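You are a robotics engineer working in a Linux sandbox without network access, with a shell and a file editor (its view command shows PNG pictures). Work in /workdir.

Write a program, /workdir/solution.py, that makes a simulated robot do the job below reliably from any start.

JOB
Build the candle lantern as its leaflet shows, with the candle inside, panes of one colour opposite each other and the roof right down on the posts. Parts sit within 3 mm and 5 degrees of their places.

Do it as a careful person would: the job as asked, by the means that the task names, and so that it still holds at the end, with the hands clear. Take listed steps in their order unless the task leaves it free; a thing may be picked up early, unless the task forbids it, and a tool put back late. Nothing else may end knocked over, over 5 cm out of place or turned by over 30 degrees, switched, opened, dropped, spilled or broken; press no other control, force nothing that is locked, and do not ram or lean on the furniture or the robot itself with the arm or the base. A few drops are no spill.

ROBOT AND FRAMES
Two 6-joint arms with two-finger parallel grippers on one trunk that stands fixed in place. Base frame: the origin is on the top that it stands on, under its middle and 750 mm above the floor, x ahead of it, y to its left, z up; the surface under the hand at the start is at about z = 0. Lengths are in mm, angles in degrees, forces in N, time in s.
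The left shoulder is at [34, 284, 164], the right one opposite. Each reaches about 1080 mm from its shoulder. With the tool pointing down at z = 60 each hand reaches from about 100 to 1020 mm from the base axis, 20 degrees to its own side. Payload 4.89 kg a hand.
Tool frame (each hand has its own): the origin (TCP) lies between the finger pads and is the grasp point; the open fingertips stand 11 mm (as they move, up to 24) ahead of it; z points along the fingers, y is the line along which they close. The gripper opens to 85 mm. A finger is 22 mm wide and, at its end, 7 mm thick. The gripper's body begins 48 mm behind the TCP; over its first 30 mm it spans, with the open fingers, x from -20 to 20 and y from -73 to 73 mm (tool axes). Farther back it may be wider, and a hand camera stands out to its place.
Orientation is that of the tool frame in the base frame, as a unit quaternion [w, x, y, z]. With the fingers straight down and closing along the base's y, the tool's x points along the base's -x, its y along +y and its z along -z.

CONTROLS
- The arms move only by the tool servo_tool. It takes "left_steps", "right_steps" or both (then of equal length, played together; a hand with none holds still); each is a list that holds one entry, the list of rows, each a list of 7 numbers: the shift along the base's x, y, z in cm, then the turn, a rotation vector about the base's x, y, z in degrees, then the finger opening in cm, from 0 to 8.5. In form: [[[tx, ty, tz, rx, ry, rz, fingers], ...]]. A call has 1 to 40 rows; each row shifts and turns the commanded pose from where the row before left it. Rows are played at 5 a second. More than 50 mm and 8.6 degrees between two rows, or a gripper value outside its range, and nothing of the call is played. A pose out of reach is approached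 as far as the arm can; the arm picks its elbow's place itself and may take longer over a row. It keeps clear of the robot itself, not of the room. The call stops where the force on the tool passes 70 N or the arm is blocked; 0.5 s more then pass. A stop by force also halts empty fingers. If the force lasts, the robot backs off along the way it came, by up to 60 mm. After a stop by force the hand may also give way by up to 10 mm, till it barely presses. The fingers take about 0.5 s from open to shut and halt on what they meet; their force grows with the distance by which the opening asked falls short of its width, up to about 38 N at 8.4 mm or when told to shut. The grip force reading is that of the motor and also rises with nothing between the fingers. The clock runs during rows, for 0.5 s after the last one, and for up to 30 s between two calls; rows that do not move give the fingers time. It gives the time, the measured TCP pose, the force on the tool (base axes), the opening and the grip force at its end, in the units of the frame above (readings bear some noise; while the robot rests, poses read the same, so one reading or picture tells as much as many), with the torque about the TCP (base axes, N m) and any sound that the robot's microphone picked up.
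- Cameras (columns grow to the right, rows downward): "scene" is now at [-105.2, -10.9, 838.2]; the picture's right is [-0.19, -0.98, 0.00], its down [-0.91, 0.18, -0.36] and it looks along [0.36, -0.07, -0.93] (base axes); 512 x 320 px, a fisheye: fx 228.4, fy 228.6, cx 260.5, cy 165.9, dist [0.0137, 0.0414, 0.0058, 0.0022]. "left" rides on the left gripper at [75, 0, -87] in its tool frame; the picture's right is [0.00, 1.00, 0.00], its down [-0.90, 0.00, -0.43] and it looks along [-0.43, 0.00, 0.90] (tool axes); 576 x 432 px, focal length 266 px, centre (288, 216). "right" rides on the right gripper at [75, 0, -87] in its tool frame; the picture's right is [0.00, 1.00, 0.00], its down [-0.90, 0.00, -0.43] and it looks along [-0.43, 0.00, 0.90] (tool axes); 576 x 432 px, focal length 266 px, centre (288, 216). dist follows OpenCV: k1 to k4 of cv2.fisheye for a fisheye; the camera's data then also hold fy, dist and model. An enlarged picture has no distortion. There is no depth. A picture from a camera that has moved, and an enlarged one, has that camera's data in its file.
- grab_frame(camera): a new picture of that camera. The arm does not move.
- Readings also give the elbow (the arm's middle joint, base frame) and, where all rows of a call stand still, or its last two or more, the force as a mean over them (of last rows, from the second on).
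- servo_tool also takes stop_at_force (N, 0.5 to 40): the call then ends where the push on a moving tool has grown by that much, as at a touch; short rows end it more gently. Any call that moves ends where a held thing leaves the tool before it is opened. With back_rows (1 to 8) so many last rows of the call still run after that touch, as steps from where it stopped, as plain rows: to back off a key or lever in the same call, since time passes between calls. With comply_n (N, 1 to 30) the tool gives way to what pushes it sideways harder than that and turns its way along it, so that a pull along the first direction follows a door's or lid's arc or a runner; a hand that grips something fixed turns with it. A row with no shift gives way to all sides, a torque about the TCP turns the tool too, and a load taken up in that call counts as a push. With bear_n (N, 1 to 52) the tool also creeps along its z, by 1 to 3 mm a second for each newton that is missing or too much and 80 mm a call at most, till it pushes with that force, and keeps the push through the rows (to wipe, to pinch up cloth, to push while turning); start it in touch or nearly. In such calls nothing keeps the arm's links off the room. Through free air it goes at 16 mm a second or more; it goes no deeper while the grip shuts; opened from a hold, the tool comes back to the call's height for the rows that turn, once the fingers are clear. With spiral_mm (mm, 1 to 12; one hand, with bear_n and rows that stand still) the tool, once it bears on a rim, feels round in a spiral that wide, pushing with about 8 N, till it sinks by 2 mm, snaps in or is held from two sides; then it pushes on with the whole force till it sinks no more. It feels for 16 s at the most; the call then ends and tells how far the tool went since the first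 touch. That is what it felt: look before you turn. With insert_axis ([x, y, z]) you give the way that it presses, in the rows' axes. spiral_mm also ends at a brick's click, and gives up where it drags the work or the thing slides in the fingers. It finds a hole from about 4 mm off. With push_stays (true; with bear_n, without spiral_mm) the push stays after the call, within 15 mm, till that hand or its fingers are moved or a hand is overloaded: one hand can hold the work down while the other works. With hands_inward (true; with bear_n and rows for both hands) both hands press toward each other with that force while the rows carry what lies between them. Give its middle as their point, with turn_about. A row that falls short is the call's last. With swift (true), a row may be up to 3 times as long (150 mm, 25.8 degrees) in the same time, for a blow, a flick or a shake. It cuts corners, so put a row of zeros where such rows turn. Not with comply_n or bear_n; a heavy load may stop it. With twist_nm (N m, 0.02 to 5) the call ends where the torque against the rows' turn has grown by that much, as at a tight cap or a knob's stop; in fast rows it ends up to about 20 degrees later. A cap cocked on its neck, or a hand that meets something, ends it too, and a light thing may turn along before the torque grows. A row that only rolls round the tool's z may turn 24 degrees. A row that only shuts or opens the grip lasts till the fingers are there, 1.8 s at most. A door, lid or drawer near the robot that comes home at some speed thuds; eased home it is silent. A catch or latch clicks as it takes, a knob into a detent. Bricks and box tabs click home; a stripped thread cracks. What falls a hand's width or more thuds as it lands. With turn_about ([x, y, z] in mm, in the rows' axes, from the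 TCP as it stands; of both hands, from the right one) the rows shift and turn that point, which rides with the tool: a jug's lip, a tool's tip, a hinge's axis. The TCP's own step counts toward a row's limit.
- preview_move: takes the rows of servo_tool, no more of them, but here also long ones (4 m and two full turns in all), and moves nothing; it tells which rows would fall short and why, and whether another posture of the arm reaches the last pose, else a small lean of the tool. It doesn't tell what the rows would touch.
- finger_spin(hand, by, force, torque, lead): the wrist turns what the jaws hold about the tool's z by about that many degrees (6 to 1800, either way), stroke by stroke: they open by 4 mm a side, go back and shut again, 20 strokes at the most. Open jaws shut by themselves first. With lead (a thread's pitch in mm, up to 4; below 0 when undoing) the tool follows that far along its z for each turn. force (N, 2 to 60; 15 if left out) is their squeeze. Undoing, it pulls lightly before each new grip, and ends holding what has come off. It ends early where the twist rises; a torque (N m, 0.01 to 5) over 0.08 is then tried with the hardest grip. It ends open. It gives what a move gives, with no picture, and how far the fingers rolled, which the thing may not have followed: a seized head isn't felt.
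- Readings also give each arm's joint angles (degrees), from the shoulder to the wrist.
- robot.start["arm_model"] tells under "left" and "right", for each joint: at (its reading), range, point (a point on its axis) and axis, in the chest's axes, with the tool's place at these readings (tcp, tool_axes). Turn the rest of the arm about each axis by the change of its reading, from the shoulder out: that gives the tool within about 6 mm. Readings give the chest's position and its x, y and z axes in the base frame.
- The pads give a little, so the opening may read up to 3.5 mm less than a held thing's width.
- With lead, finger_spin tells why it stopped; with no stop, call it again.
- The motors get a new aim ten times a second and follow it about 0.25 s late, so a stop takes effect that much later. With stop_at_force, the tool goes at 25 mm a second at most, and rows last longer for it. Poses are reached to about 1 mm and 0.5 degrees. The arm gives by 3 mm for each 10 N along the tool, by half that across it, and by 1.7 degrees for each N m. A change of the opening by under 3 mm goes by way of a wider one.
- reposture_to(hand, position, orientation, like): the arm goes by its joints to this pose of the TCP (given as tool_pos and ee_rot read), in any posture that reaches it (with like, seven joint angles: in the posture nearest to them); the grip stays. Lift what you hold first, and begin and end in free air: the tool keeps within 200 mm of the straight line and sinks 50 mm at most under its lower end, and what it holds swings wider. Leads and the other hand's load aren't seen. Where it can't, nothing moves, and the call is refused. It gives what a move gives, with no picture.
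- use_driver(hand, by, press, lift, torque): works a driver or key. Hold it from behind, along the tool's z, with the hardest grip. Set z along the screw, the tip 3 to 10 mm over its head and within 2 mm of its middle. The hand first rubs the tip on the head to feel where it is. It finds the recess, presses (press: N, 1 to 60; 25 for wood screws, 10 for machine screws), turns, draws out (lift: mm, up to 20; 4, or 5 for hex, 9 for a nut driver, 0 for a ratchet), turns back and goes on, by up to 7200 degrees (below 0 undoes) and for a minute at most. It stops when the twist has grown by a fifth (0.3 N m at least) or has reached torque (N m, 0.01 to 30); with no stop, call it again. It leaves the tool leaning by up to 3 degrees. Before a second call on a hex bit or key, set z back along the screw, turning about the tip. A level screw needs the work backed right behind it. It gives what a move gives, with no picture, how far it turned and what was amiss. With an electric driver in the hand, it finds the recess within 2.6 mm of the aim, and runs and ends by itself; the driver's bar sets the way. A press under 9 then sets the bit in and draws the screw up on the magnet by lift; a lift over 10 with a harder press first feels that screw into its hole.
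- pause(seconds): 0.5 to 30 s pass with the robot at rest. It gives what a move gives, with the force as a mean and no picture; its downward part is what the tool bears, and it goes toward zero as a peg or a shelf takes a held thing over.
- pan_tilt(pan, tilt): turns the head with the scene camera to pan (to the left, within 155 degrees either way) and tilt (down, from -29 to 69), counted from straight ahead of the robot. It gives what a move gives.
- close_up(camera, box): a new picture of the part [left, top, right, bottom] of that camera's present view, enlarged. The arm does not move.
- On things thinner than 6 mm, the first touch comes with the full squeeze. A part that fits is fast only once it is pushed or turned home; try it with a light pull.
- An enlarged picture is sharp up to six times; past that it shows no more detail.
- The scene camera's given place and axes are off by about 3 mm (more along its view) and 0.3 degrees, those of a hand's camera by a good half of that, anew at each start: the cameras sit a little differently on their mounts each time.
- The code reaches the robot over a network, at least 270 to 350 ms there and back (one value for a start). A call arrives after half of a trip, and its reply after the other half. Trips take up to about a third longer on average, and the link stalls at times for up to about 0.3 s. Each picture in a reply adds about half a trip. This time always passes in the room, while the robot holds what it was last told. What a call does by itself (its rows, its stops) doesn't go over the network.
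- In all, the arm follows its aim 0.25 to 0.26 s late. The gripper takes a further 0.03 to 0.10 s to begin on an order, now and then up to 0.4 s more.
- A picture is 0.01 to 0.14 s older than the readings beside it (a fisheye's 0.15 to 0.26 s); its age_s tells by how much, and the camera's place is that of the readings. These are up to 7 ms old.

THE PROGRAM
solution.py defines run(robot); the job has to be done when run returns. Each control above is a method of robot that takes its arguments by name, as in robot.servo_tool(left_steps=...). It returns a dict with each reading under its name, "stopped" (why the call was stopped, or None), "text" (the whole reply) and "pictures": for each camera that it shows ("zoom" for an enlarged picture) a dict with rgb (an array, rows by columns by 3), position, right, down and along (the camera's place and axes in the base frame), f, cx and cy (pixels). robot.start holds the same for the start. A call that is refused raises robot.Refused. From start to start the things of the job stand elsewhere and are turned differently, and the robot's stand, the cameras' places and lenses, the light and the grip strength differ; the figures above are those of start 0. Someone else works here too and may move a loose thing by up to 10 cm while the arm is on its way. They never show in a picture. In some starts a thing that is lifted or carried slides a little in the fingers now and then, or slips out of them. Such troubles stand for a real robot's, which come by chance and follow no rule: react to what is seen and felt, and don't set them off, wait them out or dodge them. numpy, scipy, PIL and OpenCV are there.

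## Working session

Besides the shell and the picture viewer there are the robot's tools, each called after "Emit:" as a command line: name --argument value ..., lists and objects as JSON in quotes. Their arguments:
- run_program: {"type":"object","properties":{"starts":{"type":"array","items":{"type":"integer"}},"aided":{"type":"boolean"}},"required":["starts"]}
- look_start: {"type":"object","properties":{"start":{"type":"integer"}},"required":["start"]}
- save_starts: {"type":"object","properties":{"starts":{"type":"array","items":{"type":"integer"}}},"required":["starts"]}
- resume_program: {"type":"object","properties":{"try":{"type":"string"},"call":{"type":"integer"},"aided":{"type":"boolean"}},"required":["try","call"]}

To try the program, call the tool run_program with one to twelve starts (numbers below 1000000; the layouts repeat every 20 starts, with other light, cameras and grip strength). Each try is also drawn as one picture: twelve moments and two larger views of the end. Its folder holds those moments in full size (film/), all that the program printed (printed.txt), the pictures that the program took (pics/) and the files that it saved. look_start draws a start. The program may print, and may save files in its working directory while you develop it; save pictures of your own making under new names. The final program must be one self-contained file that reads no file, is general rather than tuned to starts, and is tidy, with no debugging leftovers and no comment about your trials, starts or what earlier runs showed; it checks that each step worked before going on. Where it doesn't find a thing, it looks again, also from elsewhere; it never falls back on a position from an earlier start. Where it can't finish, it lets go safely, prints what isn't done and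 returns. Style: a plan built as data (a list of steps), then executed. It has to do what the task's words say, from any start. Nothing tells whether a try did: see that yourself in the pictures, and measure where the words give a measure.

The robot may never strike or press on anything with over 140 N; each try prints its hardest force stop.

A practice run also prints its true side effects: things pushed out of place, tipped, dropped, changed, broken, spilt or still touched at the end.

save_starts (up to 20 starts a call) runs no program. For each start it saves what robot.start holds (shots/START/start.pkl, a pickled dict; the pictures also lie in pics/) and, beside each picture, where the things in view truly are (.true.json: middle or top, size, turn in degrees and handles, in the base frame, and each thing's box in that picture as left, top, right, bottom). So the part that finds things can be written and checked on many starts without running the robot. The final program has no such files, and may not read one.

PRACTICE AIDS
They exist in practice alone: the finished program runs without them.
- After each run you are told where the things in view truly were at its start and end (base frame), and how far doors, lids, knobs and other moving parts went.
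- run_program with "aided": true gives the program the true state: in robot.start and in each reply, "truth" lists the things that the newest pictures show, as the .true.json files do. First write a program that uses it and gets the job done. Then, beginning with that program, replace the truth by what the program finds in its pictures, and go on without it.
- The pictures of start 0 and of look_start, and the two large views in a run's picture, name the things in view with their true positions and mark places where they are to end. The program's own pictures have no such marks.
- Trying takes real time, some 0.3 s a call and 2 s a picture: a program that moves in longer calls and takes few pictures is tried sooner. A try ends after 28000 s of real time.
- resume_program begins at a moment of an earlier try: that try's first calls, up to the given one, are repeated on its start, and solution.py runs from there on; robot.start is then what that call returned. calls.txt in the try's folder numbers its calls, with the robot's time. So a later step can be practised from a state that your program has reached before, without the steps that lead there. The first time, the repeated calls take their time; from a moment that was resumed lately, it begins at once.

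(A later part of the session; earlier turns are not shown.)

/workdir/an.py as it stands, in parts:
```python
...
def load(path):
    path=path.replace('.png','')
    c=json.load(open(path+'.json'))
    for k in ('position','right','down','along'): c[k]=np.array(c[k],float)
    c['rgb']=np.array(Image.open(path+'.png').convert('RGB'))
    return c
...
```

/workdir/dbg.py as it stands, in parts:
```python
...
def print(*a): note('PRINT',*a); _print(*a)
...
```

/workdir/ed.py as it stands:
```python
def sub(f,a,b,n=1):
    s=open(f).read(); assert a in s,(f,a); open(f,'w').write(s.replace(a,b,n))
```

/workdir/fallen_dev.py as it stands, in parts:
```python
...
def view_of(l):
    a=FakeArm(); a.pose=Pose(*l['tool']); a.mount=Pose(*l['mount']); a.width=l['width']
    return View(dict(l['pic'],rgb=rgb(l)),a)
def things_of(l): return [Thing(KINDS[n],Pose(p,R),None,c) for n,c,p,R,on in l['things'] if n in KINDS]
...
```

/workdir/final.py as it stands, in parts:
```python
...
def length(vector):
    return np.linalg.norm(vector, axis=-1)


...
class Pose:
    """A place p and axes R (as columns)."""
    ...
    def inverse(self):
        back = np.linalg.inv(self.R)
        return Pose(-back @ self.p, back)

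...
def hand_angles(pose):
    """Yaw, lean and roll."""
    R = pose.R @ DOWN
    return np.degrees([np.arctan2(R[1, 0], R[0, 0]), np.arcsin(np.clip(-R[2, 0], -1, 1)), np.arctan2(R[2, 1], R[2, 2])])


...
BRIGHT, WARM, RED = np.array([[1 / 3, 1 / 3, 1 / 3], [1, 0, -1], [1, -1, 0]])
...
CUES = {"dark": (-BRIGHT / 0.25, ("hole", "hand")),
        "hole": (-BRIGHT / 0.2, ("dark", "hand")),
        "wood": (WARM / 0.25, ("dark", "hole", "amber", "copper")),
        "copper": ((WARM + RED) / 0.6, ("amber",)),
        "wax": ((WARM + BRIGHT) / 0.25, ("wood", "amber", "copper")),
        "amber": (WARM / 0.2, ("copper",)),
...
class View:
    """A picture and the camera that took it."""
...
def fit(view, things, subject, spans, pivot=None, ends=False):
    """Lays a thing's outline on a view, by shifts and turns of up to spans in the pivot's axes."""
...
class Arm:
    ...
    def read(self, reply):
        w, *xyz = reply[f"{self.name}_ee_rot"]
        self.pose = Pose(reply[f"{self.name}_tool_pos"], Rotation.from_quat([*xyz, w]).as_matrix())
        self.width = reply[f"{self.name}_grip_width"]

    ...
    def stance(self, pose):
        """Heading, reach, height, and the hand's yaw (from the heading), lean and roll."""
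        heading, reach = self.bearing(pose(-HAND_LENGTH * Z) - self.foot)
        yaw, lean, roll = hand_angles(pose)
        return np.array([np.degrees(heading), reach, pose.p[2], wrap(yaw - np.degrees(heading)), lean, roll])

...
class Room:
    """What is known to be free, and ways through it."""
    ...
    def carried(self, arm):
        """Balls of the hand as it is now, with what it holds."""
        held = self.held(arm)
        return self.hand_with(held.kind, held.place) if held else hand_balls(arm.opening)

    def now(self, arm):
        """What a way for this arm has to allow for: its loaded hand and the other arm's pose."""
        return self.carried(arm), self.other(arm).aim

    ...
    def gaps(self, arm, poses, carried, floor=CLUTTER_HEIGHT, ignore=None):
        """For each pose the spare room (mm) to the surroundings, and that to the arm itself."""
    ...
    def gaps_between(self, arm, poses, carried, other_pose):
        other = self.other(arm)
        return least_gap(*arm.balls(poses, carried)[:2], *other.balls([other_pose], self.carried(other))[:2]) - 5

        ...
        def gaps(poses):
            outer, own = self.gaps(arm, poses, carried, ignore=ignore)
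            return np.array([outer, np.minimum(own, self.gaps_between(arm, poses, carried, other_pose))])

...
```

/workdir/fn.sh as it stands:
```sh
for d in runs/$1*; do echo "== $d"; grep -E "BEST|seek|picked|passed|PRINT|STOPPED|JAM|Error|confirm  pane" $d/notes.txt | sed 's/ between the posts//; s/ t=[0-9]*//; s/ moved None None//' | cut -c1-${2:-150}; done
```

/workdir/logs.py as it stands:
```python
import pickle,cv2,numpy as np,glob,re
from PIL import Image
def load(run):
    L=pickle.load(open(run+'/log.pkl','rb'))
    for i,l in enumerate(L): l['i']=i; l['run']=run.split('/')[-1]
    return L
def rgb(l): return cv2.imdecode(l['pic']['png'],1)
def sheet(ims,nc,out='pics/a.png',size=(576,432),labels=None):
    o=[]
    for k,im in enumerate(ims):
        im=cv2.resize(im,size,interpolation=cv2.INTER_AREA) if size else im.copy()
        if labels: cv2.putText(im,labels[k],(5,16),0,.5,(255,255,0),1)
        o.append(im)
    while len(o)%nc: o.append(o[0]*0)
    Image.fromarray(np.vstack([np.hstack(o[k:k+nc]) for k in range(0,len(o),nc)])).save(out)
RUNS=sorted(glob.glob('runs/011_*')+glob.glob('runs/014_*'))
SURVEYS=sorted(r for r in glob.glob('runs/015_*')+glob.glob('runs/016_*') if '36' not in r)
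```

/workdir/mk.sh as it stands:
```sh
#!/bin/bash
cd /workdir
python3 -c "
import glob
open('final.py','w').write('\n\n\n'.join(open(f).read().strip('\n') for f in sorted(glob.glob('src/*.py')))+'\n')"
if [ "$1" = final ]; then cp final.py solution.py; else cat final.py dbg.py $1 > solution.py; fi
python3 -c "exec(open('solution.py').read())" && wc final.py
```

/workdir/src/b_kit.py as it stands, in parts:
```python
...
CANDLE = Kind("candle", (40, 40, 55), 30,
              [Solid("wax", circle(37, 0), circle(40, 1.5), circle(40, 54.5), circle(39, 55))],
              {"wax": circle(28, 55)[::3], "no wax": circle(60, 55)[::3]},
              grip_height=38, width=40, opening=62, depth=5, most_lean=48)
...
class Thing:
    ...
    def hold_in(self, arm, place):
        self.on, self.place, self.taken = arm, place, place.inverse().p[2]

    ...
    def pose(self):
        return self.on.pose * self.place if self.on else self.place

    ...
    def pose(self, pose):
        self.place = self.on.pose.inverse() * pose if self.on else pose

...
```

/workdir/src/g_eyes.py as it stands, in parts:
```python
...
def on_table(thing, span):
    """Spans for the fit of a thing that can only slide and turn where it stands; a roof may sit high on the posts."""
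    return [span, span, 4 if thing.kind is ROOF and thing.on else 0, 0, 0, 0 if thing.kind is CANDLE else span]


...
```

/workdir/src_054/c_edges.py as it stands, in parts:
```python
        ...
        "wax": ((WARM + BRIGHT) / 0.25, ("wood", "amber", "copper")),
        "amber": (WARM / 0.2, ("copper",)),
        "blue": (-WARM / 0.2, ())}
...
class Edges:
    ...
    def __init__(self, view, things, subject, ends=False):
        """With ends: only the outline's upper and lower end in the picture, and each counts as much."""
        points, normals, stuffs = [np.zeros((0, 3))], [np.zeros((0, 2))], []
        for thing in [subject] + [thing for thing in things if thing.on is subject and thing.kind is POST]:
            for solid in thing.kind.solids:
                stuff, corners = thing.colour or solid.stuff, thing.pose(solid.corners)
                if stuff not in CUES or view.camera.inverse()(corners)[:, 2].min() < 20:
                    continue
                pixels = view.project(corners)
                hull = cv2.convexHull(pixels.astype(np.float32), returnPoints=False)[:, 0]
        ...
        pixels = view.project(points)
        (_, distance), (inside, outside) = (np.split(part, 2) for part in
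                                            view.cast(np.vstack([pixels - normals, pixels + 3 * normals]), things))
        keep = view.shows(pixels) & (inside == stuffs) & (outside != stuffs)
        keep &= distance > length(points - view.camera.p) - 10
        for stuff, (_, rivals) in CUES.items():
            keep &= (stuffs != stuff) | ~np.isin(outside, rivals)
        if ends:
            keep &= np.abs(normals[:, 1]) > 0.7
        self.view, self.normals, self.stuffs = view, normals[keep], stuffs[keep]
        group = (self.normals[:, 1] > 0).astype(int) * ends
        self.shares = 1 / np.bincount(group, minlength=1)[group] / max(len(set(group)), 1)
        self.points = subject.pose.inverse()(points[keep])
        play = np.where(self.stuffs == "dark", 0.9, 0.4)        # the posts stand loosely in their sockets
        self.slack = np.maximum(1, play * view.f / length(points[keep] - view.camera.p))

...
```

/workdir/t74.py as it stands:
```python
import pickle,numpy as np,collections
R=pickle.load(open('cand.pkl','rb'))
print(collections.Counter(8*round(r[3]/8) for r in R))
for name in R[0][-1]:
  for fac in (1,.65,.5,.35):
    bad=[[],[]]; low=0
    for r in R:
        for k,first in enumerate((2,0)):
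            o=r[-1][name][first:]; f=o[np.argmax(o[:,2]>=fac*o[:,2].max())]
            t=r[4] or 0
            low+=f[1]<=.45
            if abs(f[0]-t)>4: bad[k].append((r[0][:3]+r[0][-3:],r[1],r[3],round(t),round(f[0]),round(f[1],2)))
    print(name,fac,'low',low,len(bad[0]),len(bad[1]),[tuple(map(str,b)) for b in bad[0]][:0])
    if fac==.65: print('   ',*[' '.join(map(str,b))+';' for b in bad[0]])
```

```bash
cd /workdir; cat > t75.py <<'E'
exec(open('fallen_dev.py').read())
from multiprocessing import Pool
import pickle
CU=(('wb',(WARM+BRIGHT)/.25),('w.2b',(WARM+.2*BRIGHT)/.15),('w',WARM/.15),('w12',WARM/.11))
def one(run):
    out=[]
    try: L=load(run)
    except Exception: return out
    first=[l for l in L if l['tag']=='take'][:2]
    for l in L:
        if l['tag'] not in('survey','take','check') or not l['step'].startswith('candle') or len(first)<2: continue
        if l['tag']=='survey' and l['i']>2: continue
        T=things_of(l if l['tag']!='survey' else L[3]); P=[t for t in T if t.kind is CANDLE]
        if not P: continue
        part=P[0]
        c=[u for u in l['truth'] if u['name']=='lantern candle']
        res=[]
        for name,cue in CU:
            CUES['wax']=(cue,CUES['wax'][1]); view=view_of(l) if l['hand'] else View(dict(l['pic'],rgb=rgb(l)))
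            f=fit(view,T,part,[2,2,8,0,0,0] if l['tag']=='check' else on_table(part,11 if l is first[0] or l['tag']=='survey' else 2))
            res.append((f.support,length((Thing(CANDLE,f.pose).middle-c[0]['centre'])) if c else np.nan))
        out.append((l['run'],l['i'],'track' if l is first[0] else l['tag'],np.array(res)))
    S=[o for o in out if o[2]=='survey']
    out=[o for o in out if o[2]!='survey']
    if S: out.append((S[0][0],0,'survey',np.array([max((o[3][k] for o in S),key=lambda r:r[0]) for k in range(len(CU))])))
    return out
with Pool(2) as p: R=sum(p.map(one,sorted(glob.glob('runs/0[2-5]*'))),[])
np.set_printoptions(precision=2,suppress=True)
for tag in ('survey','track','take','check'):
    A=np.array([r[3] for r in R if r[2]==tag]); A=A[A[:,:,0].max(1)>.6]; print(tag,len(A))
    for k,(n,_) in enumerate(CU): print('  ',n,np.sort(A[:,k,0])[:7],'err',np.nanpercentile(A[:,k,1],[50,90,100]))
E
time python3 t75.py
```

```text
survey 88
   wb [0.86 0.86 0.87 0.89 0.89 0.9  0.9 ] err [ 4.11  8.11 11.51]
   w.2b [1. 1. 1. 1. 1. 1. 1.] err [ 3.12  6.72 10.16]
   w [0.6  0.71 0.71 0.86 0.87 0.89 0.93] err [3.51 6.45 9.22]
   w12 [0.85 0.93 0.93 0.94 0.96 0.96 0.96] err [3.28 6.   9.2 ]
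track 88
   wb [0.91 0.94 0.95 0.96 0.98 0.98 0.98] err [0.68 0.9  1.18]
   w.2b [0.84 0.89 0.91 0.91 0.91 0.91 0.93] err [0.69 0.91 1.22]
   w [0.51 0.53 0.53 0.54 0.56 0.58 0.58] err [0.75 1.   1.68]
   w12 [0.51 0.52 0.54 0.57 0.59 0.59 0.6 ] err [0.75 1.01 1.68]
take 188
   wb [0.56 0.57 0.57 0.57 0.58 0.58 0.59] err [0.77 1.09 1.55]
   w.2b [0.82 0.82 0.83 0.86 0.89 0.9  0.92] err [0.76 1.11 1.6 ]
   w [0.59 0.62 0.65 0.68 0.7  0.7  0.72] err [0.74 1.07 1.59]
   w12 [0.59 0.61 0.68 0.7  0.7  0.72 0.72] err [0.74 1.06 1.58]
check 86
   wb [0.88 0.88 0.93 0.93 0.93 0.94 0.94] err [1.14 2.1  3.11]
   w.2b [0.98 0.99 0.99 0.99 0.99 1.   1.  ] err [2.25 3.6  4.6 ]
   w [0.9  0.92 0.93 0.94 0.94 0.95 0.95] err [4.17 5.82 7.48]
   w12 [0.9  0.92 0.93 0.94 0.94 0.95 0.95] err [4.19 5.82 7.48]
real	0m37.715s
user	1m6.615s
sys	0m2.485s
```

```bash
cd /workdir; sed -i "s|for name,cue in (('wb'.*|for name,cue in (('w.1b',(WARM+.1*BRIGHT)/.15),('w.2b',(WARM+.2*BRIGHT)/.15),('w.3b',(WARM+.3*BRIGHT)/.17)):|" t73.py; python3 t73.py; sed -i 's/for fac in (1,.65,.5,.35)/for fac in (1,.85)/; s/fac==.65/fac==1/' t74.py; python3 t74.py
sed -i "s|^CU=.*|CU=(('wb',(WARM+BRIGHT)/.25),('w.1b',(WARM+.1*BRIGHT)/.15),('w.2b',(WARM+.2*BRIGHT)/.15),('w.3b',(WARM+.3*BRIGHT)/.17))|; s|length((Thing(CANDLE,f.pose).middle-c\[0\]\['centre'\]))|(Thing(CANDLE,f.pose).middle-c[0]['centre'])[2]|; s|\[50,90,100\]|[0,50,100]|" t75.py; python3 t75.py
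```

```text
260
Counter({0: 194, 8: 30, 32: 25, 16: 11})
w.1b 1 low 2 0 1 []
   
w.1b 0.85 low 2 0 5 []
w.2b 1 low 2 1 4 []
    029201 14 32 -1 8 0.48;
w.2b 0.85 low 3 0 6 []
w.3b 1 low 3 1 5 []
    029201 14 32 -1 13 0.47;
w.3b 0.85 low 5 1 8 []
survey 88
   wb [0.86 0.86 0.87 0.89 0.89 0.9  0.9 ] err [-0.5 -0.5 -0.5]
   w.1b [1. 1. 1. 1. 1. 1. 1.] err [-0.5 -0.5 -0.5]
   w.2b [1. 1. 1. 1. 1. 1. 1.] err [-0.5 -0.5 -0.5]
   w.3b [1. 1. 1. 1. 1. 1. 1.] err [-0.5 -0.5 -0.5]
track 88
   wb [0.91 0.94 0.95 0.96 0.98 0.98 0.98] err [-0.5 -0.5 -0.5]
   w.1b [0.76 0.76 0.8  0.8  0.81 0.82 0.83] err [-0.5 -0.5 -0.5]
   w.2b [0.84 0.89 0.91 0.91 0.91 0.91 0.93] err [-0.5 -0.5 -0.5]
   w.3b [0.97 0.98 0.98 0.98 0.99 0.99 0.99] err [-0.5 -0.5 -0.5]
take 188
   wb [0.56 0.57 0.57 0.57 0.58 0.58 0.59] err [-0.5 -0.5 -0.5]
   w.1b [0.73 0.74 0.77 0.77 0.78 0.8  0.82] err [-0.5 -0.5 -0.5]
   w.2b [0.82 0.82 0.83 0.86 0.89 0.9  0.92] err [-0.5 -0.5 -0.5]
   w.3b [0.79 0.84 0.88 0.9  0.91 0.92 0.92] err [-0.5 -0.5 -0.5]
check 86
   wb [0.88 0.88 0.93 0.93 0.93 0.94 0.94] err [-0.59  0.97  2.94]
   w.1b [0.94 0.95 0.97 0.98 0.99 0.99 0.99] err [0.28 2.67 5.23]
   w.2b [0.98 0.99 0.99 0.99 0.99 1.   1.  ] err [0.27 2.07 4.51]
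   w.3b [0.97 0.99 0.99 0.99 1.   1.   1.  ] err [-0.25  1.74  4.04]
```

```bash
cd /workdir; python3 - <<'E'
from ed import sub
sub('src/c_edges.py','''        "amber": (WARM / 0.2''','''        "shaded wax": (WARM / 0.15, ()),
        "amber": (WARM / 0.2''')
sub('src/c_edges.py','''            keep &= np.abs(normals[:, 1]) > 0.7
''','''            keep &= np.abs(normals[:, 1]) > 0.7
            stuffs = np.where(stuffs == "wax", "shaded wax", stuffs)
''')
sub('src/c_edges.py','''"""With ends: only the outline's upper and lower end in the picture, and each counts as much."""''','''"""With ends, for a part in the hand: only the outline's upper and lower end, and each counts as much."""''')
E
./mk.sh; python3 t71.py 'runs/0[2-5]*' | head -30; for n in 304 307 308 310 323; do bash fn.sh 054_start$n 170; done
```

```text
 1630 10230 83385 final.py
236
023_start101 64 put pane 0 25.8 29.4
023_start118 55 put pane 1 6.3 7.0
023_start123 62 put pane 1 24.0 26.5
024_start133 29 put post -1 4.9 3.2
024_start142 50 put pane 0 5.8 2.1
024_start142 51 put pane 0 6.2 2.5
029_start200 55 put pane -1 5.4 5.3
029_start206 63 put pane 0 7.5 3.5
036_start224 80 put roof -1 4.1 2.5
038_start241 81 put pane 1 6.2 4.9
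041_start252 27 put post 1 4.4 4.3
049_start202 38 put post -1 5.2 3.0
049_start202 39 put post -1 7.0 5.4
053_start304 20 put post -1 6.9 6.6
053_start304 59 put pane 1 5.2 1.9
054_start310 13 put candle 16 5.6 5.2
054_start310 14 put candle 16 5.6 4.9
054_start317 49 lift pane 24 19.5 20.0
054_start321 12 lift candle 32 24.7 22.5
054_start321 13 put candle 32 25.3 22.8
Counter({('pane', 0): 41, ('candle', 8): 26, ('pane', 8): 25, ('candle', 32): 22, ('post', 0): 21, ('pane', -8): 16, ('roof', 16): 13, ('pane', 24): 11, ('candle', 16): 11, ('roof', 0): 10, ('roof', 24): 10, ('candle', 7): 4, ('pane', 1): 4, ('post', -1): 4, ('candle', 0): 3, ('candle', 33): 2, ('roof', 25): 2, ('pane', -32): 2, ('pane', -9): 2, ('candle', 31): 1, ('pane', -33): 1, ('pane', 7): 1, ('pane', -1): 1, ('pane', 9): 1, ('roof', -1): 1, ('post', 1): 1})
== runs/054_start304
[47] PRINT amber pane 1: DROP
[54]  BEST seek 4 sup 1.0 [ 356.  -302.6   65.8] 32 err [0.  0.4 1.8] yaw -0.1 tilt 32 moved 26.6 31.8
[54]  seek fallen pane None
[55]  confirm  pane 1.0 0.8
[56]  confirm  pane 1.0 0.9
[56]  picked ('right', 70.2, array([ -6., -10.,  -0.]), array([ 0.3, -9.7, 60.8]), 42)
[58]  BEST over 2 sup 0.9 [351.6  -0.8 278.8] 64 err [ 0.6 -0.8 -0.2] yaw 0.8 tilt 116 moved 1.8 0.9
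[58]  passed left 2.7
[58] PRINT amber pane 1: no arm had room for it
[61] PRINT amber pane 1: no arm had room for it
[64] PRINT amber pane 1: no arm had room for it
[67] PRINT amber pane 1: no arm had room for it
[70] PRINT amber pane 1: no arm had room for it
[70] PRINT Giving up, as it failed 6 times. Not done: amber pane 1; amber pane 2 between the posts; blue pane 1 between the posts; blue pane 2 between the posts; roof dow
[70] PRINT Clearing the left hand: no clear way for the left arm
== runs/054_start307
[47] PRINT amber pane 1: DROP
[54]  BEST seek 4 sup 1.0 [ 308.8 -223.7   65.7] 32 err [-0.2  0.3  1.7] yaw 0.5 tilt 32 moved 26.6 32.2
[54]  seek fallen pane None
[55]  confirm  pane 1.0 1.9
[56]  confirm  pane 0.8 0.7
[56]  picked ('left', 70.6, array([-34., -26.,  -0.]), array([  0.2, -11.5,  60.8]), 58)
[58]  BEST over 2 sup 0.8 [350.2  -0.9 279.6] 65 err [0.2 0.1 0.6] yaw -0.9 tilt 116 moved 1.2 0.8
[58]  passed right 2.9
[65] PRINT amber pane 2: DROP
[71]  BEST seek 3 sup 1.0 [ 446.2 -171.2    3.2] 89 err [ 0.2 -0.2  1.2] yaw -0.2 tilt 90
[71]  seek fallen pane None
[72]  confirm  pane 1.0 0.4
[73]  confirm  pane 1.0 0.7
[73] PRINT amber pane 2: the right hand met something on its way down
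[79]  BEST seek 3 sup 1.0 [ 446.3 -171.     3.5] 90 err [ 0.3 -0.   1.5] yaw 1.4 tilt 90
[79]  seek fallen pane None
[80]  confirm  pane 1.0 1.0
[81]  confirm  pane 1.0 1.2
[81] PRINT amber pane 2: the fingers missed the fallen pane
[87]  BEST seek 3 sup 1.0 [ 446.8 -169.6    4.4] 90 err [-0.2  0.4  2.4] yaw 0.3 tilt 90
[87]  seek fallen pane None
[88]  confirm  pane 1.0 2.5
[89]  confirm  pane 0.9 2.6
[89] PRINT amber pane 2: the fingers missed the fallen pane
[95]  BEST seek 3 sup 1.0 [ 447.1 -169.8    4. ] 90 err [0.1 0.2 2. ] yaw 0.4 tilt 90
[95]  seek fallen pane None
[96]  confirm  pane 1.0 1.1
[97]  confirm  pane 1.0 1.7
[97] PRINT amber pane 2: the fingers missed the fallen pane
[103]  BEST seek 3 sup 1.0 [ 450.  -169.1    4.2] 90 err [-0.  -0.1  2.2] yaw 1.1 tilt 90
[103]  seek fallen pane None
[104]  confirm  pane 1.0 1.5
[105]  confirm  pane 1.0 1.9
[105] PRINT amber pane 2: the fingers missed the fallen pane
[105] PRINT Giving up, as it failed 6 times. Not done: amber pane 2; blue pane 1 between the posts; blue pane 2 between the posts; roof down on the posts
== runs/054_start308
[21]  JAM post [ 0.1 -0.7 17.2] [ 0.3 -0.4  0.4]
[30]  JAM post [ 0.5 -0.6 16.5] [-0.4  0.2 -0.6]
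[32]  JAM post [ 0.1 -0.7 16.9] [-0.5 -0.2  0.3]
[53] PRINT amber pane 1: DROP
[60]  BEST seek 4 sup 0.8 [ 220.9 -319.7   67.2] 35 err [-0.1  0.3  1.2] yaw -0.0 tilt 35 moved 25.7 179.9
[60]  seek fallen pane None
[61]  confirm  pane 0.8 1.5
[62]  confirm  pane 1.0 1.4
[62]  picked ('left', 70.5, array([27., -7., -0.]), array([  0.4, -11.3,  71.4]), 41)
[64]  BEST over 2 sup 0.9 [347.8  -1.9 280.8] 64 err [-0.2  1.1 -0.2] yaw 0.1 tilt 116 moved 0.6 1.1
[64]  passed right 2.8
[71] PRINT amber pane 2: DROP
[78]  BEST seek 4 sup 1.0 [ 331.  -264.3   56.8] 3 err [-0.  -0.3  0.8] yaw 0.2 tilt 3 moved 2.9 179.6
[78]  seek pane pane rack
[89] PRINT blue pane 1: DROP
[96]  BEST seek 4 sup 0.9 [ 267.4 -296.2   66.7] 34 err [2.4 0.8 2.7] yaw -0.2 tilt 32
[96]  seek fallen pane None
[97]  confirm  pane 1.0 3.1
[98]  confirm  pane 0.8 3.2
[98]  picked ('left', 70.1, array([27., -8.,  1.]), array([ -0.8, -12.4,  60.5]), 42)
[100]  BEST over 2 sup 0.9 [347.3  -1.2 284.2] 66 err [-0.7  0.8  0.2] yaw 0.4 tilt 114 moved 2.7 1.1
[100]  passed right 2.8
[107] PRINT blue pane 2: DROP
[114]  BEST seek 4 sup 1.0 [ 327.8 -265.1   29.1] 90 err [-0.2 -0.1  1.1] yaw -0.9 tilt 90 moved 54.1 178.7
[114]  seek fallen pane None
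[115]  confirm  pane 1.0 1.4
[116]  confirm  pane 0.8 1.0
[116]  picked ('right', 70.5, array([26.,  0., -1.]), array([  0.4, -13.1,  61.2]), 90)
[116] STOPPED stopped in row 14 (right hand): the held thing left the tool; the commanded pose is now the measured one
[116] PRINT blue pane 2: the right arm stopped short: stopped in row 14 (right hand): the held thing left the tool; the commanded pose is now the measured one
[123]  BEST seek 4 sup 0.9 [277.6  94.7   2.4] 90 err [ 0.6 -0.3  0.4] yaw 0.4 tilt 90
[123]  seek fallen pane None
[123] PRINT blue pane 2: no arm had room for the fallen pane
[130]  BEST seek 4 sup 0.9 [277.2  94.8   3. ] 90 err [ 0.2 -0.2  1. ] yaw 0.3 tilt 90
[130]  seek fallen pane None
[130] PRINT blue pane 2: no arm had room for the fallen pane
[137]  BEST seek 4 sup 0.9 [277.2  94.8   2.8] 90 err [ 0.2 -0.2  0.8] yaw 0.6 tilt 90
[137]  seek fallen pane None
[137] PRINT blue pane 2: no arm had room for the fallen pane
[144]  BEST seek 4 sup 0.9 [277.3  94.7   3.3] 90 err [ 0.3 -0.3  1.3] yaw 0.8 tilt 90
[144]  seek fallen pane None
[144] PRINT blue pane 2: no arm had room for the fallen pane
[144] PRINT Giving up, as it failed 6 times. Not done: blue pane 2; roof down on the posts
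== runs/054_start310
[28]  JAM post [ 0.1 -0.6 17.2] [-0.8  0.3  0. ]
[49] PRINT amber pane 1: DROP
[56]  BEST seek 4 sup 1.0 [ 129.9 -183.5   19. ] 69 err [-0.1  0.5  1. ] yaw 0.4 tilt 110
[56]  seek fallen pane None
[57]  confirm  pane 0.8 3.5
[58]  confirm  pane 0.6 1.3
[58]  picked ('left', 70.5, array([-26., -21.,   1.]), array([ 0.9, -7.3, 60.1]), 90)
[60]  BEST over 2 sup 0.8 [349.3  -1.6 279.2] 47 err [-0.7  0.4  1.2] yaw -0.5 tilt 47 moved 2.0 1.9
[60]  passed right 2.8
[62]  JAM pane [ 1.  -0.6 99.4] [ 0.4 -0.3 -0.4]
[63]  JAM pane [ 0.2  0.  99.2] [ 0.2 -0.4 -0.1]
[69] PRINT amber pane 2: DROP
[75]  BEST seek 3 sup 0.9 [ 336.6 -229.8   38. ] 40 err [-0.4  0.2  0. ] yaw 0.1 tilt 40 moved 39.5 39.8
[75]  seek fallen pane None
[76]  confirm  pane 1.0 0.5
[77]  confirm  pane 1.0 0.7
[77]  picked ('right', 70.2, array([-3., 26., -0.]), array([ 0.4, 10.6, 59.9]), 66)
[79]  BEST over 2 sup 0.8 [350.3   1.  280.8] 54 err [-0.7  1.   0.8] yaw 0.1 tilt 126 moved 1.5 1.1
[79]  passed left 2.9
[86] PRINT blue pane 1: DROP
[93]  BEST seek 4 sup 1.0 [ 167.2 -240.4   28.4] 89 err [0.2 0.6 0.4] yaw -0.7 tilt 90
[93]  seek fallen pane None
[94]  confirm  pane 1.0 1.0
[95]  confirm  pane 1.0 0.3
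[95] PRINT blue pane 1: the fingers missed the fallen pane
[102]  BEST seek 4 sup 1.0 [ 166.2 -278.8   28.7] 89 err [0.2 0.2 0.7] yaw 0.1 tilt 90
[102]  seek fallen pane None
[103]  confirm  pane 1.0 1.5
[104]  confirm  pane 0.7 0.5
[104]  picked ('left', 70.6, array([-4., -1., -0.]), array([ -0.7, -13.3,  61. ]), 90)
[104] STOPPED stopped in row 15 (left hand): the held thing left the tool; the commanded pose is now the measured one
[104] PRINT blue pane 1: the left arm stopped short: stopped in row 15 (left hand): the held thing left the tool; the commanded pose is now the measured one
[111]  BEST seek 4 sup 1.0 [343.2 144.6   3.8] 90 err [ 0.2 -0.4  1.8] yaw -1.1 tilt 90
[111]  seek fallen pane None
[111] PRINT blue pane 1: no arm had room for the fallen pane
[117]  BEST seek 3 sup 1.0 [343.  144.9   4.6] 90 err [ 0.  -0.1  2.6] yaw 1.4 tilt 90
[117]  seek fallen pane None
[117] PRINT blue pane 1: no arm had room for the fallen pane
[123]  BEST seek 3 sup 1.0 [342.7 145.1   4.8] 90 err [-0.3  0.1  2.8] yaw -0.9 tilt 90
[123]  seek fallen pane None
[123] PRINT blue pane 1: no arm had room for the fallen pane
[123] PRINT Giving up, as it failed 6 times. Not done: blue pane 1; blue pane 2 between the posts; roof down on the posts
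== runs/054_start323
[47] PRINT amber pane 1: DROP
[47] PRINT amber pane 1: the left arm stopped short: out of reach
[50] PRINT amber pane 1: no clear way for the right arm
[53] PRINT amber pane 1: no clear way for the right arm
[59] PRINT amber pane 1: the fingers missed the pane
[66]  BEST seek 4 sup 0.9 [ 199.8 -242.6   69.6] 29 err [0.8 0.4 0.6] yaw 0.2 tilt 29 moved 33.8 179.9
[66]  seek fallen pane None
[67]  confirm  pane 1.0 1.3
[68]  confirm  pane 0.9 1.9
[68]  picked ('left', 70.3, array([ 21., -13.,  -0.]), array([ -0.9, -12.1,  61.1]), 42)
[70]  BEST over 2 sup 0.8 [349.7  -1.5 282.5] 64 err [-0.3  0.5  0.5] yaw 0.1 tilt 117 moved 2.0 1.4
[70]  passed right 2.5
[77] PRINT amber pane 2: DROP
[84]  BEST seek 4 sup 0.8 [ 323.9 -190.3   28.6] 90 err [-0.1 -0.3  0.6] yaw -0.5 tilt 90 moved 35.0 164.1
[84]  seek fallen pane None
[85]  confirm  pane 0.9 0.7
[86]  confirm  pane 0.9 0.7
[86]  picked ('right', 70.7, array([-1.,  0., -0.]), array([ -1.5, -12.8,  59.8]), 90)
[88]  BEST over 2 sup 0.9 [351.4   2.8 278.4] 45 err [ 0.4 -0.2  0.4] yaw 0.4 tilt 135 moved 2.3 0.4
[88]  passed left 2.8
[95] PRINT blue pane 1: DROP
[102]  BEST seek 4 sup 1.0 [ 143.2 -146.3    2.7] 89 err [ 0.2 -0.3  0.7] yaw -0.2 tilt 90
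[102]  seek fallen pane None
[103]  confirm  pane 1.0 0.9
[104]  confirm  pane 1.0 1.2
[104]  picked ('left', 70.4, array([-50.,  -1.,   0.]), array([ 0.8, 14.1, 59.3]), 90)
[106]  BEST over 2 sup 0.9 [350.5  -0.6 279.7] 46 err [0.5 0.4 0.7] yaw 1.2 tilt 134 moved 1.0 0.7
[106]  passed right 2.8
[113] PRINT blue pane 2: DROP
[120]  BEST seek 4 sup 1.0 [ 215.1 -236.2   28.9] 90 err [1.1 0.8 0.9] yaw -0.3 tilt 90
[120]  seek fallen pane None
[121]  confirm  pane 0.8 1.2
[122]  confirm  pane 0.7 1.2
[122]  picked ('left', 70.3, array([21., -0., -0.]), array([ -0.6, -13.5,  59.6]), 90)
[124]  BEST over 2 sup 0.9 [348.8  -0.8 279.6] 45 err [-0.2  0.2  0.6] yaw 1.2 tilt 45 moved 2.1 0.4
[124]  passed right 2.7
[134] PRINT The lantern is built.
```

```bash
cd /workdir; python3 - <<'E'
from logs import *
A=load('runs/054_start307'); B=load('runs/054_start308'); C=load('runs/054_start310')
S=[A[69],A[73],A[81],B[116],B[120],B[119],C[95],C[104],C[108]]
sheet([rgb(l) for l in S],3,size=(480,360),labels=[l['run'][-3:]+' '+str(l['i'])+' '+l['tag'] for l in S])
E
grep -n -B4 -A1 "left the tool" runs/054_start308/calls.txt runs/054_start310/calls.txt | cut -c1-260; tail -5 runs/054_start308/calls.txt | cut -c1-200; sed -n '/passed left/,$p' runs/054_start304/notes.txt | cut -c1-330 | head -12; sed -n '/amber pane 1: DROP/,$p' runs/054_start323/notes.txt | cut -c1-330 | head -22
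```

```text
834 1253.3 s servo_tool
835 1253.7 s preview_move
836 1255.4 s servo_tool
837 1255.8 s preview_move
838 1257.5 s servo_tool
[58 t=504]  passed left 2.7
[58 t=516] PRINT amber pane 1 between the posts: no arm had room for it
[61 t=534] survey [-644.  736.] [('base', [366.0, -111.0], -26), ('lock', [404.0, 119.0], 24), ('rack', [403.0, -307.0], 84), ('roof', [230.0, 113.0], 6)] ['a', 'b', 'b', 'a']
[61 t=550] PRINT amber pane 1 between the posts: no arm had room for it
[64 t=567] survey [-644.  736.] [('base', [366.0, -111.0], -26), ('lock', [404.0, 119.0], 24), ('rack', [403.0, -307.0], 84), ('roof', [230.0, 113.0], 6)] ['a', 'b', 'b', 'a']
[64 t=581] PRINT amber pane 1 between the posts: no arm had room for it
[67 t=596] survey [-644.  736.] [('base', [366.0, -111.0], -26), ('lock', [404.0, 119.0], 24), ('rack', [403.0, -307.0], 84), ('roof', [230.0, 113.0], 6)] ['a', 'b', 'b', 'a']
[67 t=611] PRINT amber pane 1 between the posts: no arm had room for it
[70 t=627] survey [-644.  736.] [('base', [366.0, -111.0], -26), ('lock', [404.0, 119.0], 24), ('rack', [403.0, -307.0], 84), ('roof', [230.0, 113.0], 6)] ['a', 'b', 'b', 'a']
[70 t=642] PRINT amber pane 1 between the posts: no arm had room for it
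[70 t=642] PRINT Giving up, as it failed 6 times. Not done: amber pane 1 between the posts; amber pane 2 between the posts; blue pane 1 between the posts; blue pane 2 between the posts; roof down on the posts
[70 t=655] PRINT Clearing the left hand: no clear way for the left arm
```

View /workdir/pics/a.png

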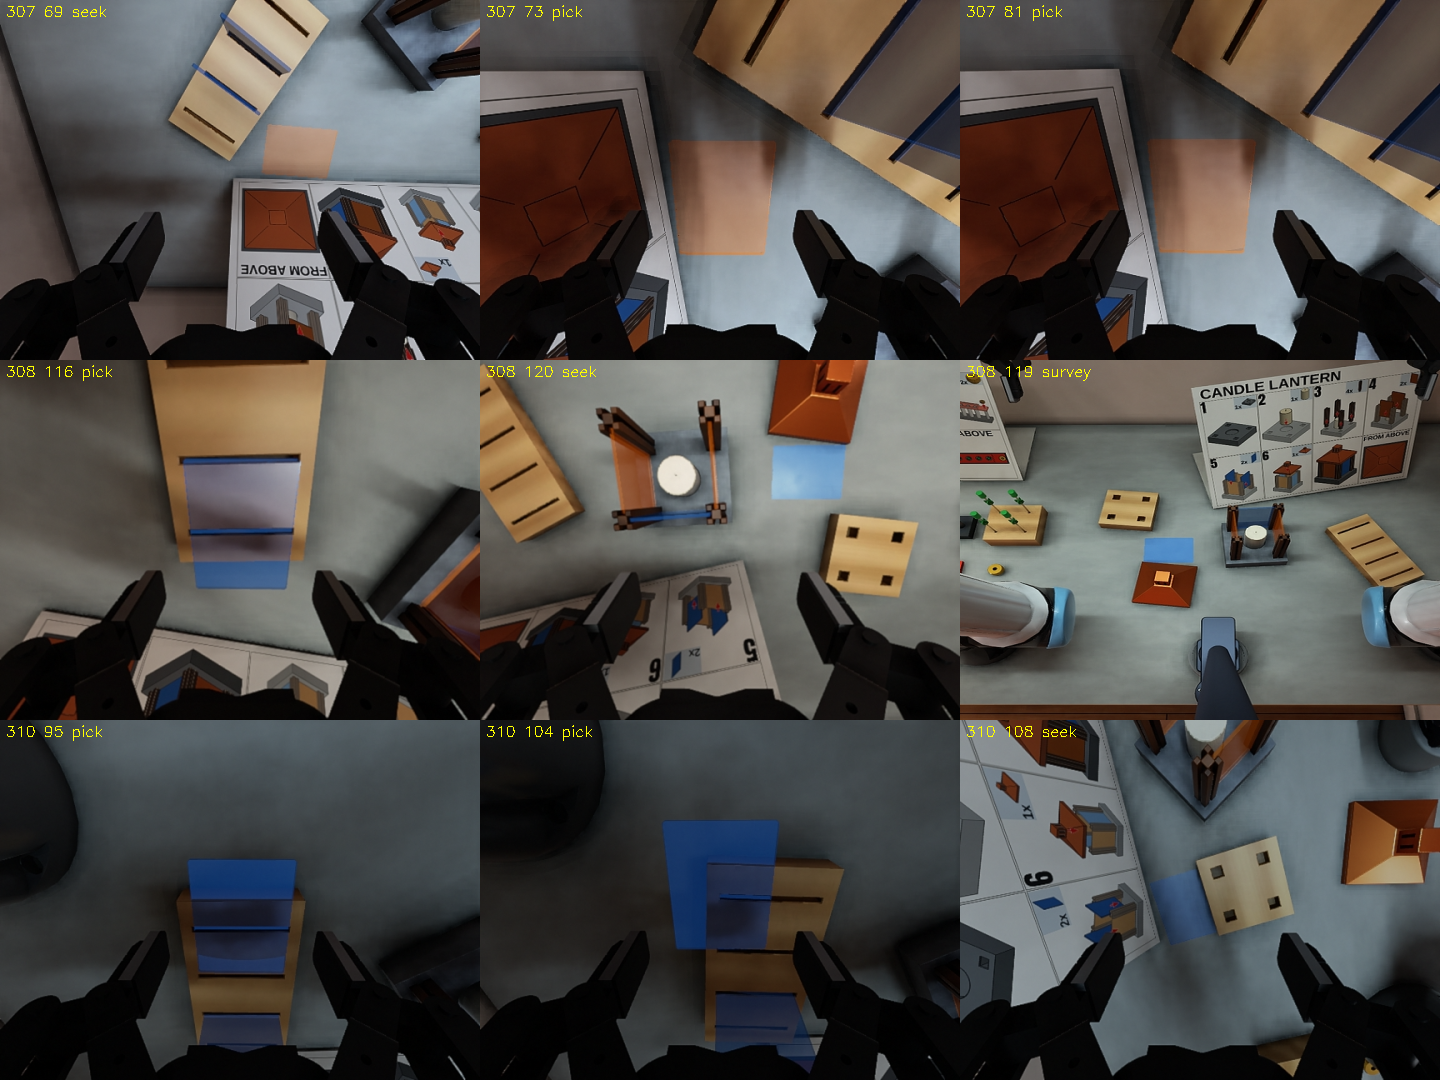

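```bash
cd /workdir; for n in 308 310; do grep -B4 -A1 "STOPPED" runs/054_start$n/notes.txt | cut -c1-200; done; sed -n '/amber pane 1 .*: DROP/,$p' runs/054_start323/notes.txt | cut -c1-330 | head -22; ls runs/054_start308 runs/054_start308/film; cat t64.py
```

```text
[114 t=1041]  seek fallen pane None
[115 t=1046]  confirm  pane 1.0 1.4
[116 t=1057]  confirm  pane 0.8 1.0
[116 t=1075]  picked ('right', 70.5, array([26.,  0., -1.]), array([  0.4, -13.1,  61.2]), 90)
[116 t=1085] STOPPED stopped in row 14 (right hand): the held thing left the tool; the commanded pose is now the measured one
[116 t=1085] PRINT blue pane 2 between the posts: the right arm stopped short: stopped in row 14 (right hand): the held thing left the tool; the commanded pose is now the measured one
[102 t=932]  seek fallen pane None
[103 t=946]  confirm  pane 1.0 1.5
[104 t=955]  confirm  pane 0.7 0.5
[104 t=974]  picked ('left', 70.6, array([-4., -1., -0.]), array([ -0.7, -13.3,  61. ]), 90)
[104 t=978] STOPPED stopped in row 15 (left hand): the held thing left the tool; the commanded pose is now the measured one
[104 t=978] PRINT blue pane 1 between the posts: the left arm stopped short: stopped in row 15 (left hand): the held thing left the tool; the commanded pose is now the measured one
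[47 t=411] PRINT amber pane 1 between the posts: DROP
[47 t=411] REFUSED ['left_steps'] 2 left hand would fall short: row 1, 2 (row 1: the arm would meet the other arm; short by 14.0 mm and 0.0 degrees; no clear posture reaches the last pose from here; it does with the tool turned by [-14.0, -5.0, -1.0] degrees about the base axes)
[47 t=418] PRINT amber pane 1 between the posts: the left arm stopped short: out of reach
[47 t=418] REFUSED ['left_steps'] 2 left hand would fall short: row 1, 2 (row 1: the arm would meet the other arm; short by 40.0 mm and 0.0 degrees; another posture of the arm reaches the last pose)
[47 t=423] REFUSED ['left_steps'] 7 left hand would fall short: row 1, 2, 3, 4, 5, 6, 7 (row 1: the arm would meet the other arm; short by 78.0 mm and 8.0 degrees; another posture of the arm reaches the last pose)
[47 t=423] REFUSED ['left_steps'] 7 left hand would fall short: row 1, 2, 3, 4, 5, 6, 7 (row 1: the arm would meet the other arm; short by 73.0 mm and 8.0 degrees; another posture of the arm reaches the last pose)
[47 t=423] REFUSED ['left_steps'] 9 left hand would fall short: row 1, 2, 3, 4, 5, 6, 7, 8, 9 (row 1: the arm would meet the other arm; short by 74.0 mm and 8.0 degrees; another posture of the arm reaches the last pose)
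[47 t=423] REFUSED ['left_steps'] 11 left hand would fall short: row 1, 2, 3, 4, 5, 6, 7, 8, 9, 10, 11 (row 1: the arm would meet the other arm; short by 80.0 mm and 8.0 degrees; another posture of the arm reaches the last pose)
[47 t=423] REFUSED ['left_steps'] 7 left hand would fall short: row 1, 2, 3, 4, 5, 6, 7 (row 1: the arm would meet the other arm; short by 78.0 mm and 8.0 degrees; another posture of the arm reaches the last pose)
[47 t=423] REFUSED ['left_steps'] 7 left hand would fall short: row 1, 2, 3, 4, 5, 6, 7 (row 1: the arm would meet the other arm; short by 70.0 mm and 6.0 degrees; another posture of the arm reaches the last pose)
[47 t=423] REFUSED ['right_steps'] 8 right hand would fall short: row 2, 3, 4, 5, 6, 7, 8 (row 2: the arm would meet the other arm; short by 64.0 mm and 12.0 degrees; another posture of the arm reaches the last pose)
[47 t=423] REFUSED ['right_steps'] 8 right hand would fall short: row 3, 4, 5, 6, 7, 8 (row 3: the arm would meet the other arm; short by 17.0 mm and 3.0 degrees; another posture of the arm reaches the last pose)
[47 t=423] REFUSED ['left_steps'] 7 left hand would fall short: row 1, 2, 3, 4, 5, 6, 7 (row 1: the arm would meet the other arm; short by 78.0 mm and 8.0 degrees; another posture of the arm reaches the last pose)
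[47 t=423] REFUSED ['left_steps'] 7 left hand would fall short: row 1, 2, 3, 4, 5, 6, 7 (row 1: the arm would meet the other arm; short by 73.0 mm and 8.0 degrees; another posture of the arm reaches the last pose)
[47 t=423] REFUSED ['left_steps'] 9 left hand would fall short: row 1, 2, 3, 4, 5, 6, 7, 8, 9 (row 1: the arm would meet the other arm; short by 74.0 mm and 8.0 degrees; another posture of the arm reaches the last pose)
[47 t=423] REFUSED ['left_steps'] 11 left hand would fall short: row 1, 2, 3, 4, 5, 6, 7, 8, 9, 10, 11 (row 1: the arm would meet the other arm; short by 80.0 mm and 8.0 degrees; another posture of the arm reaches the last pose)
[47 t=423] REFUSED ['left_steps'] 7 left hand would fall short: row 1, 2, 3, 4, 5, 6, 7 (row 1: the arm would meet the other arm; short by 78.0 mm and 8.0 degrees; another posture of the arm reaches the last pose)
[47 t=423] REFUSED ['left_steps'] 7 left hand would fall short: row 1, 2, 3, 4, 5, 6, 7 (row 1: the arm would meet the other arm; short by 70.0 mm and 6.0 degrees; another posture of the arm reaches the last pose)
[47 t=423] REFUSED ['right_steps'] 8 right hand would fall short: row 2, 3, 4, 5, 6, 7, 8 (row 2: the arm would meet the other arm; short by 64.0 mm and 12.0 degrees; another posture of the arm reaches the last pose)
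[47 t=423] REFUSED ['right_steps'] 8 right hand would fall short: row 3, 4, 5, 6, 7, 8 (row 3: the arm would meet the other arm; short by 17.0 mm and 3.0 degrees; another posture of the arm reaches the last pose)
[50 t=423] survey [-540.1  736. ] [('base', [170.0, 19.0], -13), ('lock', [315.0, 206.0], 5), ('rack', [238.0, -228.0], -69), ('roof', [173.0, 210.0], -10)] ['a', 'b', 'b', 'a']
[50 t=423] REFUSED ['right_steps', 'left_steps'] 6 right hand would fall short: row 2, 3, 4, 5, 6 (row 2: the arm would meet the other arm; short by 110.0 mm and 21.0 degrees; another posture of the arm reaches the last pose)
runs/054_start308:
calls.txt
film
film.png
log.pkl
notes.txt
pics
printed.txt
solution.py

runs/054_start308/film:
00_0s.png
01_50s.png
02_87s.png
03_142s.png
04_205s.png
05_317s.png
06_434s.png
07_637s.png
08_745s.png
09_918s.png
10_1072s.png
11_1258s.png
# offline: room for the hand-over and for the left arm's put in every layout
exec(open('fallen_dev.py').read())
class R:
    start=pickle.load(open(sorted(glob.glob('shots/*/start.pkl'))[0],'rb')); Refused=KeyError
    def preview_move(**k): return {'text':'every row is in reach'}
room=Room(R); room.front=540
for a in room.arms: a.aim=a.pose=room.rests(a)[1]
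taker,giver=room.arms; pane=room.kit[-1]; pane.kind=FALLEN_PANE; pane.on=giver
room.base.place=upright(224,-156)
for hold,cost in edge_holds():
    if abs(hold.p[2]-60)>1: continue
    pane.place=hold.inverse(); out=None
    for k,(g,t) in enumerate(meetings(pane,taker,holds_on(PANE)[8][0])):
        if room.gaps(taker,[t,t*STAND_OFF],hand_balls(40)).min()>=0 and room.route(giver,giver.aim,g,*room.now(giver)) and room.route(taker,taker.aim,t*STAND_OFF,hand_balls(40),g):
            gap=least_gap(*taker.balls([t],hand_balls(40))[:2],*giver.balls([g],hand_balls(70))[:2])
            out=k,np.round(g.p),np.round(hand_angles(g)),np.round(t.p),np.round(hand_angles(t)),np.round(gap); break
    print(round(np.degrees(np.arccos(-hold.R[2,2]))),np.sign(hold.p[1]),*out or [None])
```

```bash
cd /workdir; cat > t76.py <<'E'
exec(open('fallen_dev.py').read())
class R:
    start=pickle.load(open(sorted(glob.glob('shots/*/start.pkl'))[0],'rb')); Refused=KeyError
    def preview_move(**k): return {'text':'every row is in reach'}
L=load('runs/054_start304')
for l in L[56:]: print(l['i'],l['tag'],[(np.round(p),np.round(hand_angles(Pose(p,R_)))) for p,R_ in l['arms']])
l=L[59]
room=Room(R); room.front=540; room.sides=[-644,736]
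room.kit=things_of(l)
for a,p in zip(room.arms,l['arms']): a.aim=a.pose=Pose(*p)
left,right=room.arms
for t,e in zip(room.kit,l['things']):
    if e[4]=='arm': t.hold_in(left,left.pose.inverse()*t.pose); pane=t
print(pane.place.inverse().p,hand_angles(pane.place.inverse()))
for a in room.arms: print(a.name,a.stance(a.aim).round(),room.gaps(a,[a.aim],room.carried(a)).ravel(),room.gaps_between(a,[a.aim],*room.now(a)))
E
python3 t76.py
```

```text
56 pick [(array([350., 286., 428.]), array([ 0., 28., -0.])), (array([ 353., -302.,  126.]), array([ -6., -10.,  -0.]))]
57 over [(array([379.,  83., 319.]), array([-20.,   0., -65.])), (array([345., -16., 284.]), array([-112.,   73.,   -1.]))]
58 over [(array([379.,  83., 319.]), array([-20.,   0., -65.])), (array([345., -16., 284.]), array([-112.,   73.,   -1.]))]
59 survey [(array([350., 286., 430.]), array([-0., 28.,  0.])), (array([324., -70., 361.]), array([-111.,   73.,   -1.]))]
60 survey [(array([350., 286., 430.]), array([-0., 28.,  0.])), (array([324., -70., 361.]), array([-111.,   73.,   -1.]))]
61 survey [(array([350., 286., 430.]), array([-0., 28.,  0.])), (array([324., -70., 361.]), array([-111.,   73.,   -1.]))]
62 survey [(array([352., 287., 431.]), array([-0., 28.,  0.])), (array([324., -70., 361.]), array([-111.,   73.,   -1.]))]
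63 survey [(array([352., 287., 431.]), array([-0., 28.,  0.])), (array([324., -70., 361.]), array([-111.,   73.,   -1.]))]
64 survey [(array([352., 287., 431.]), array([-0., 28.,  0.])), (array([324., -70., 361.]), array([-111.,   73.,   -1.]))]
65 survey [(array([350., 286., 430.]), array([-0., 28.,  0.])), (array([324., -70., 361.]), array([-111.,   73.,   -1.]))]
66 survey [(array([350., 286., 430.]), array([-0., 28.,  0.])), (array([324., -70., 361.]), array([-111.,   73.,   -1.]))]
67 survey [(array([350., 286., 430.]), array([-0., 28.,  0.])), (array([324., -70., 361.]), array([-111.,   73.,   -1.]))]
68 survey [(array([351., 285., 430.]), array([-0., 28.,  0.])), (array([324., -70., 361.]), array([-111.,   73.,   -1.]))]
69 survey [(array([351., 285., 430.]), array([-0., 28.,  0.])), (array([324., -70., 361.]), array([-111.,   73.,   -1.]))]
70 survey [(array([351., 285., 430.]), array([-0., 28.,  0.])), (array([324., -70., 361.]), array([-111.,   73.,   -1.]))]
[-7.03387963e-15  5.69096079e-14  8.40000000e+01] [9.89892455e-17 9.65116211e-16 2.08083683e-18]
left [ -0. 404. 430.  -0.  28.   0.] [ 97.7        100.78593144] [300.16565643]
right [  -0.  183.  361. -111.   73.   -1.] [97.7       90.5664561] [300.16565643]
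```

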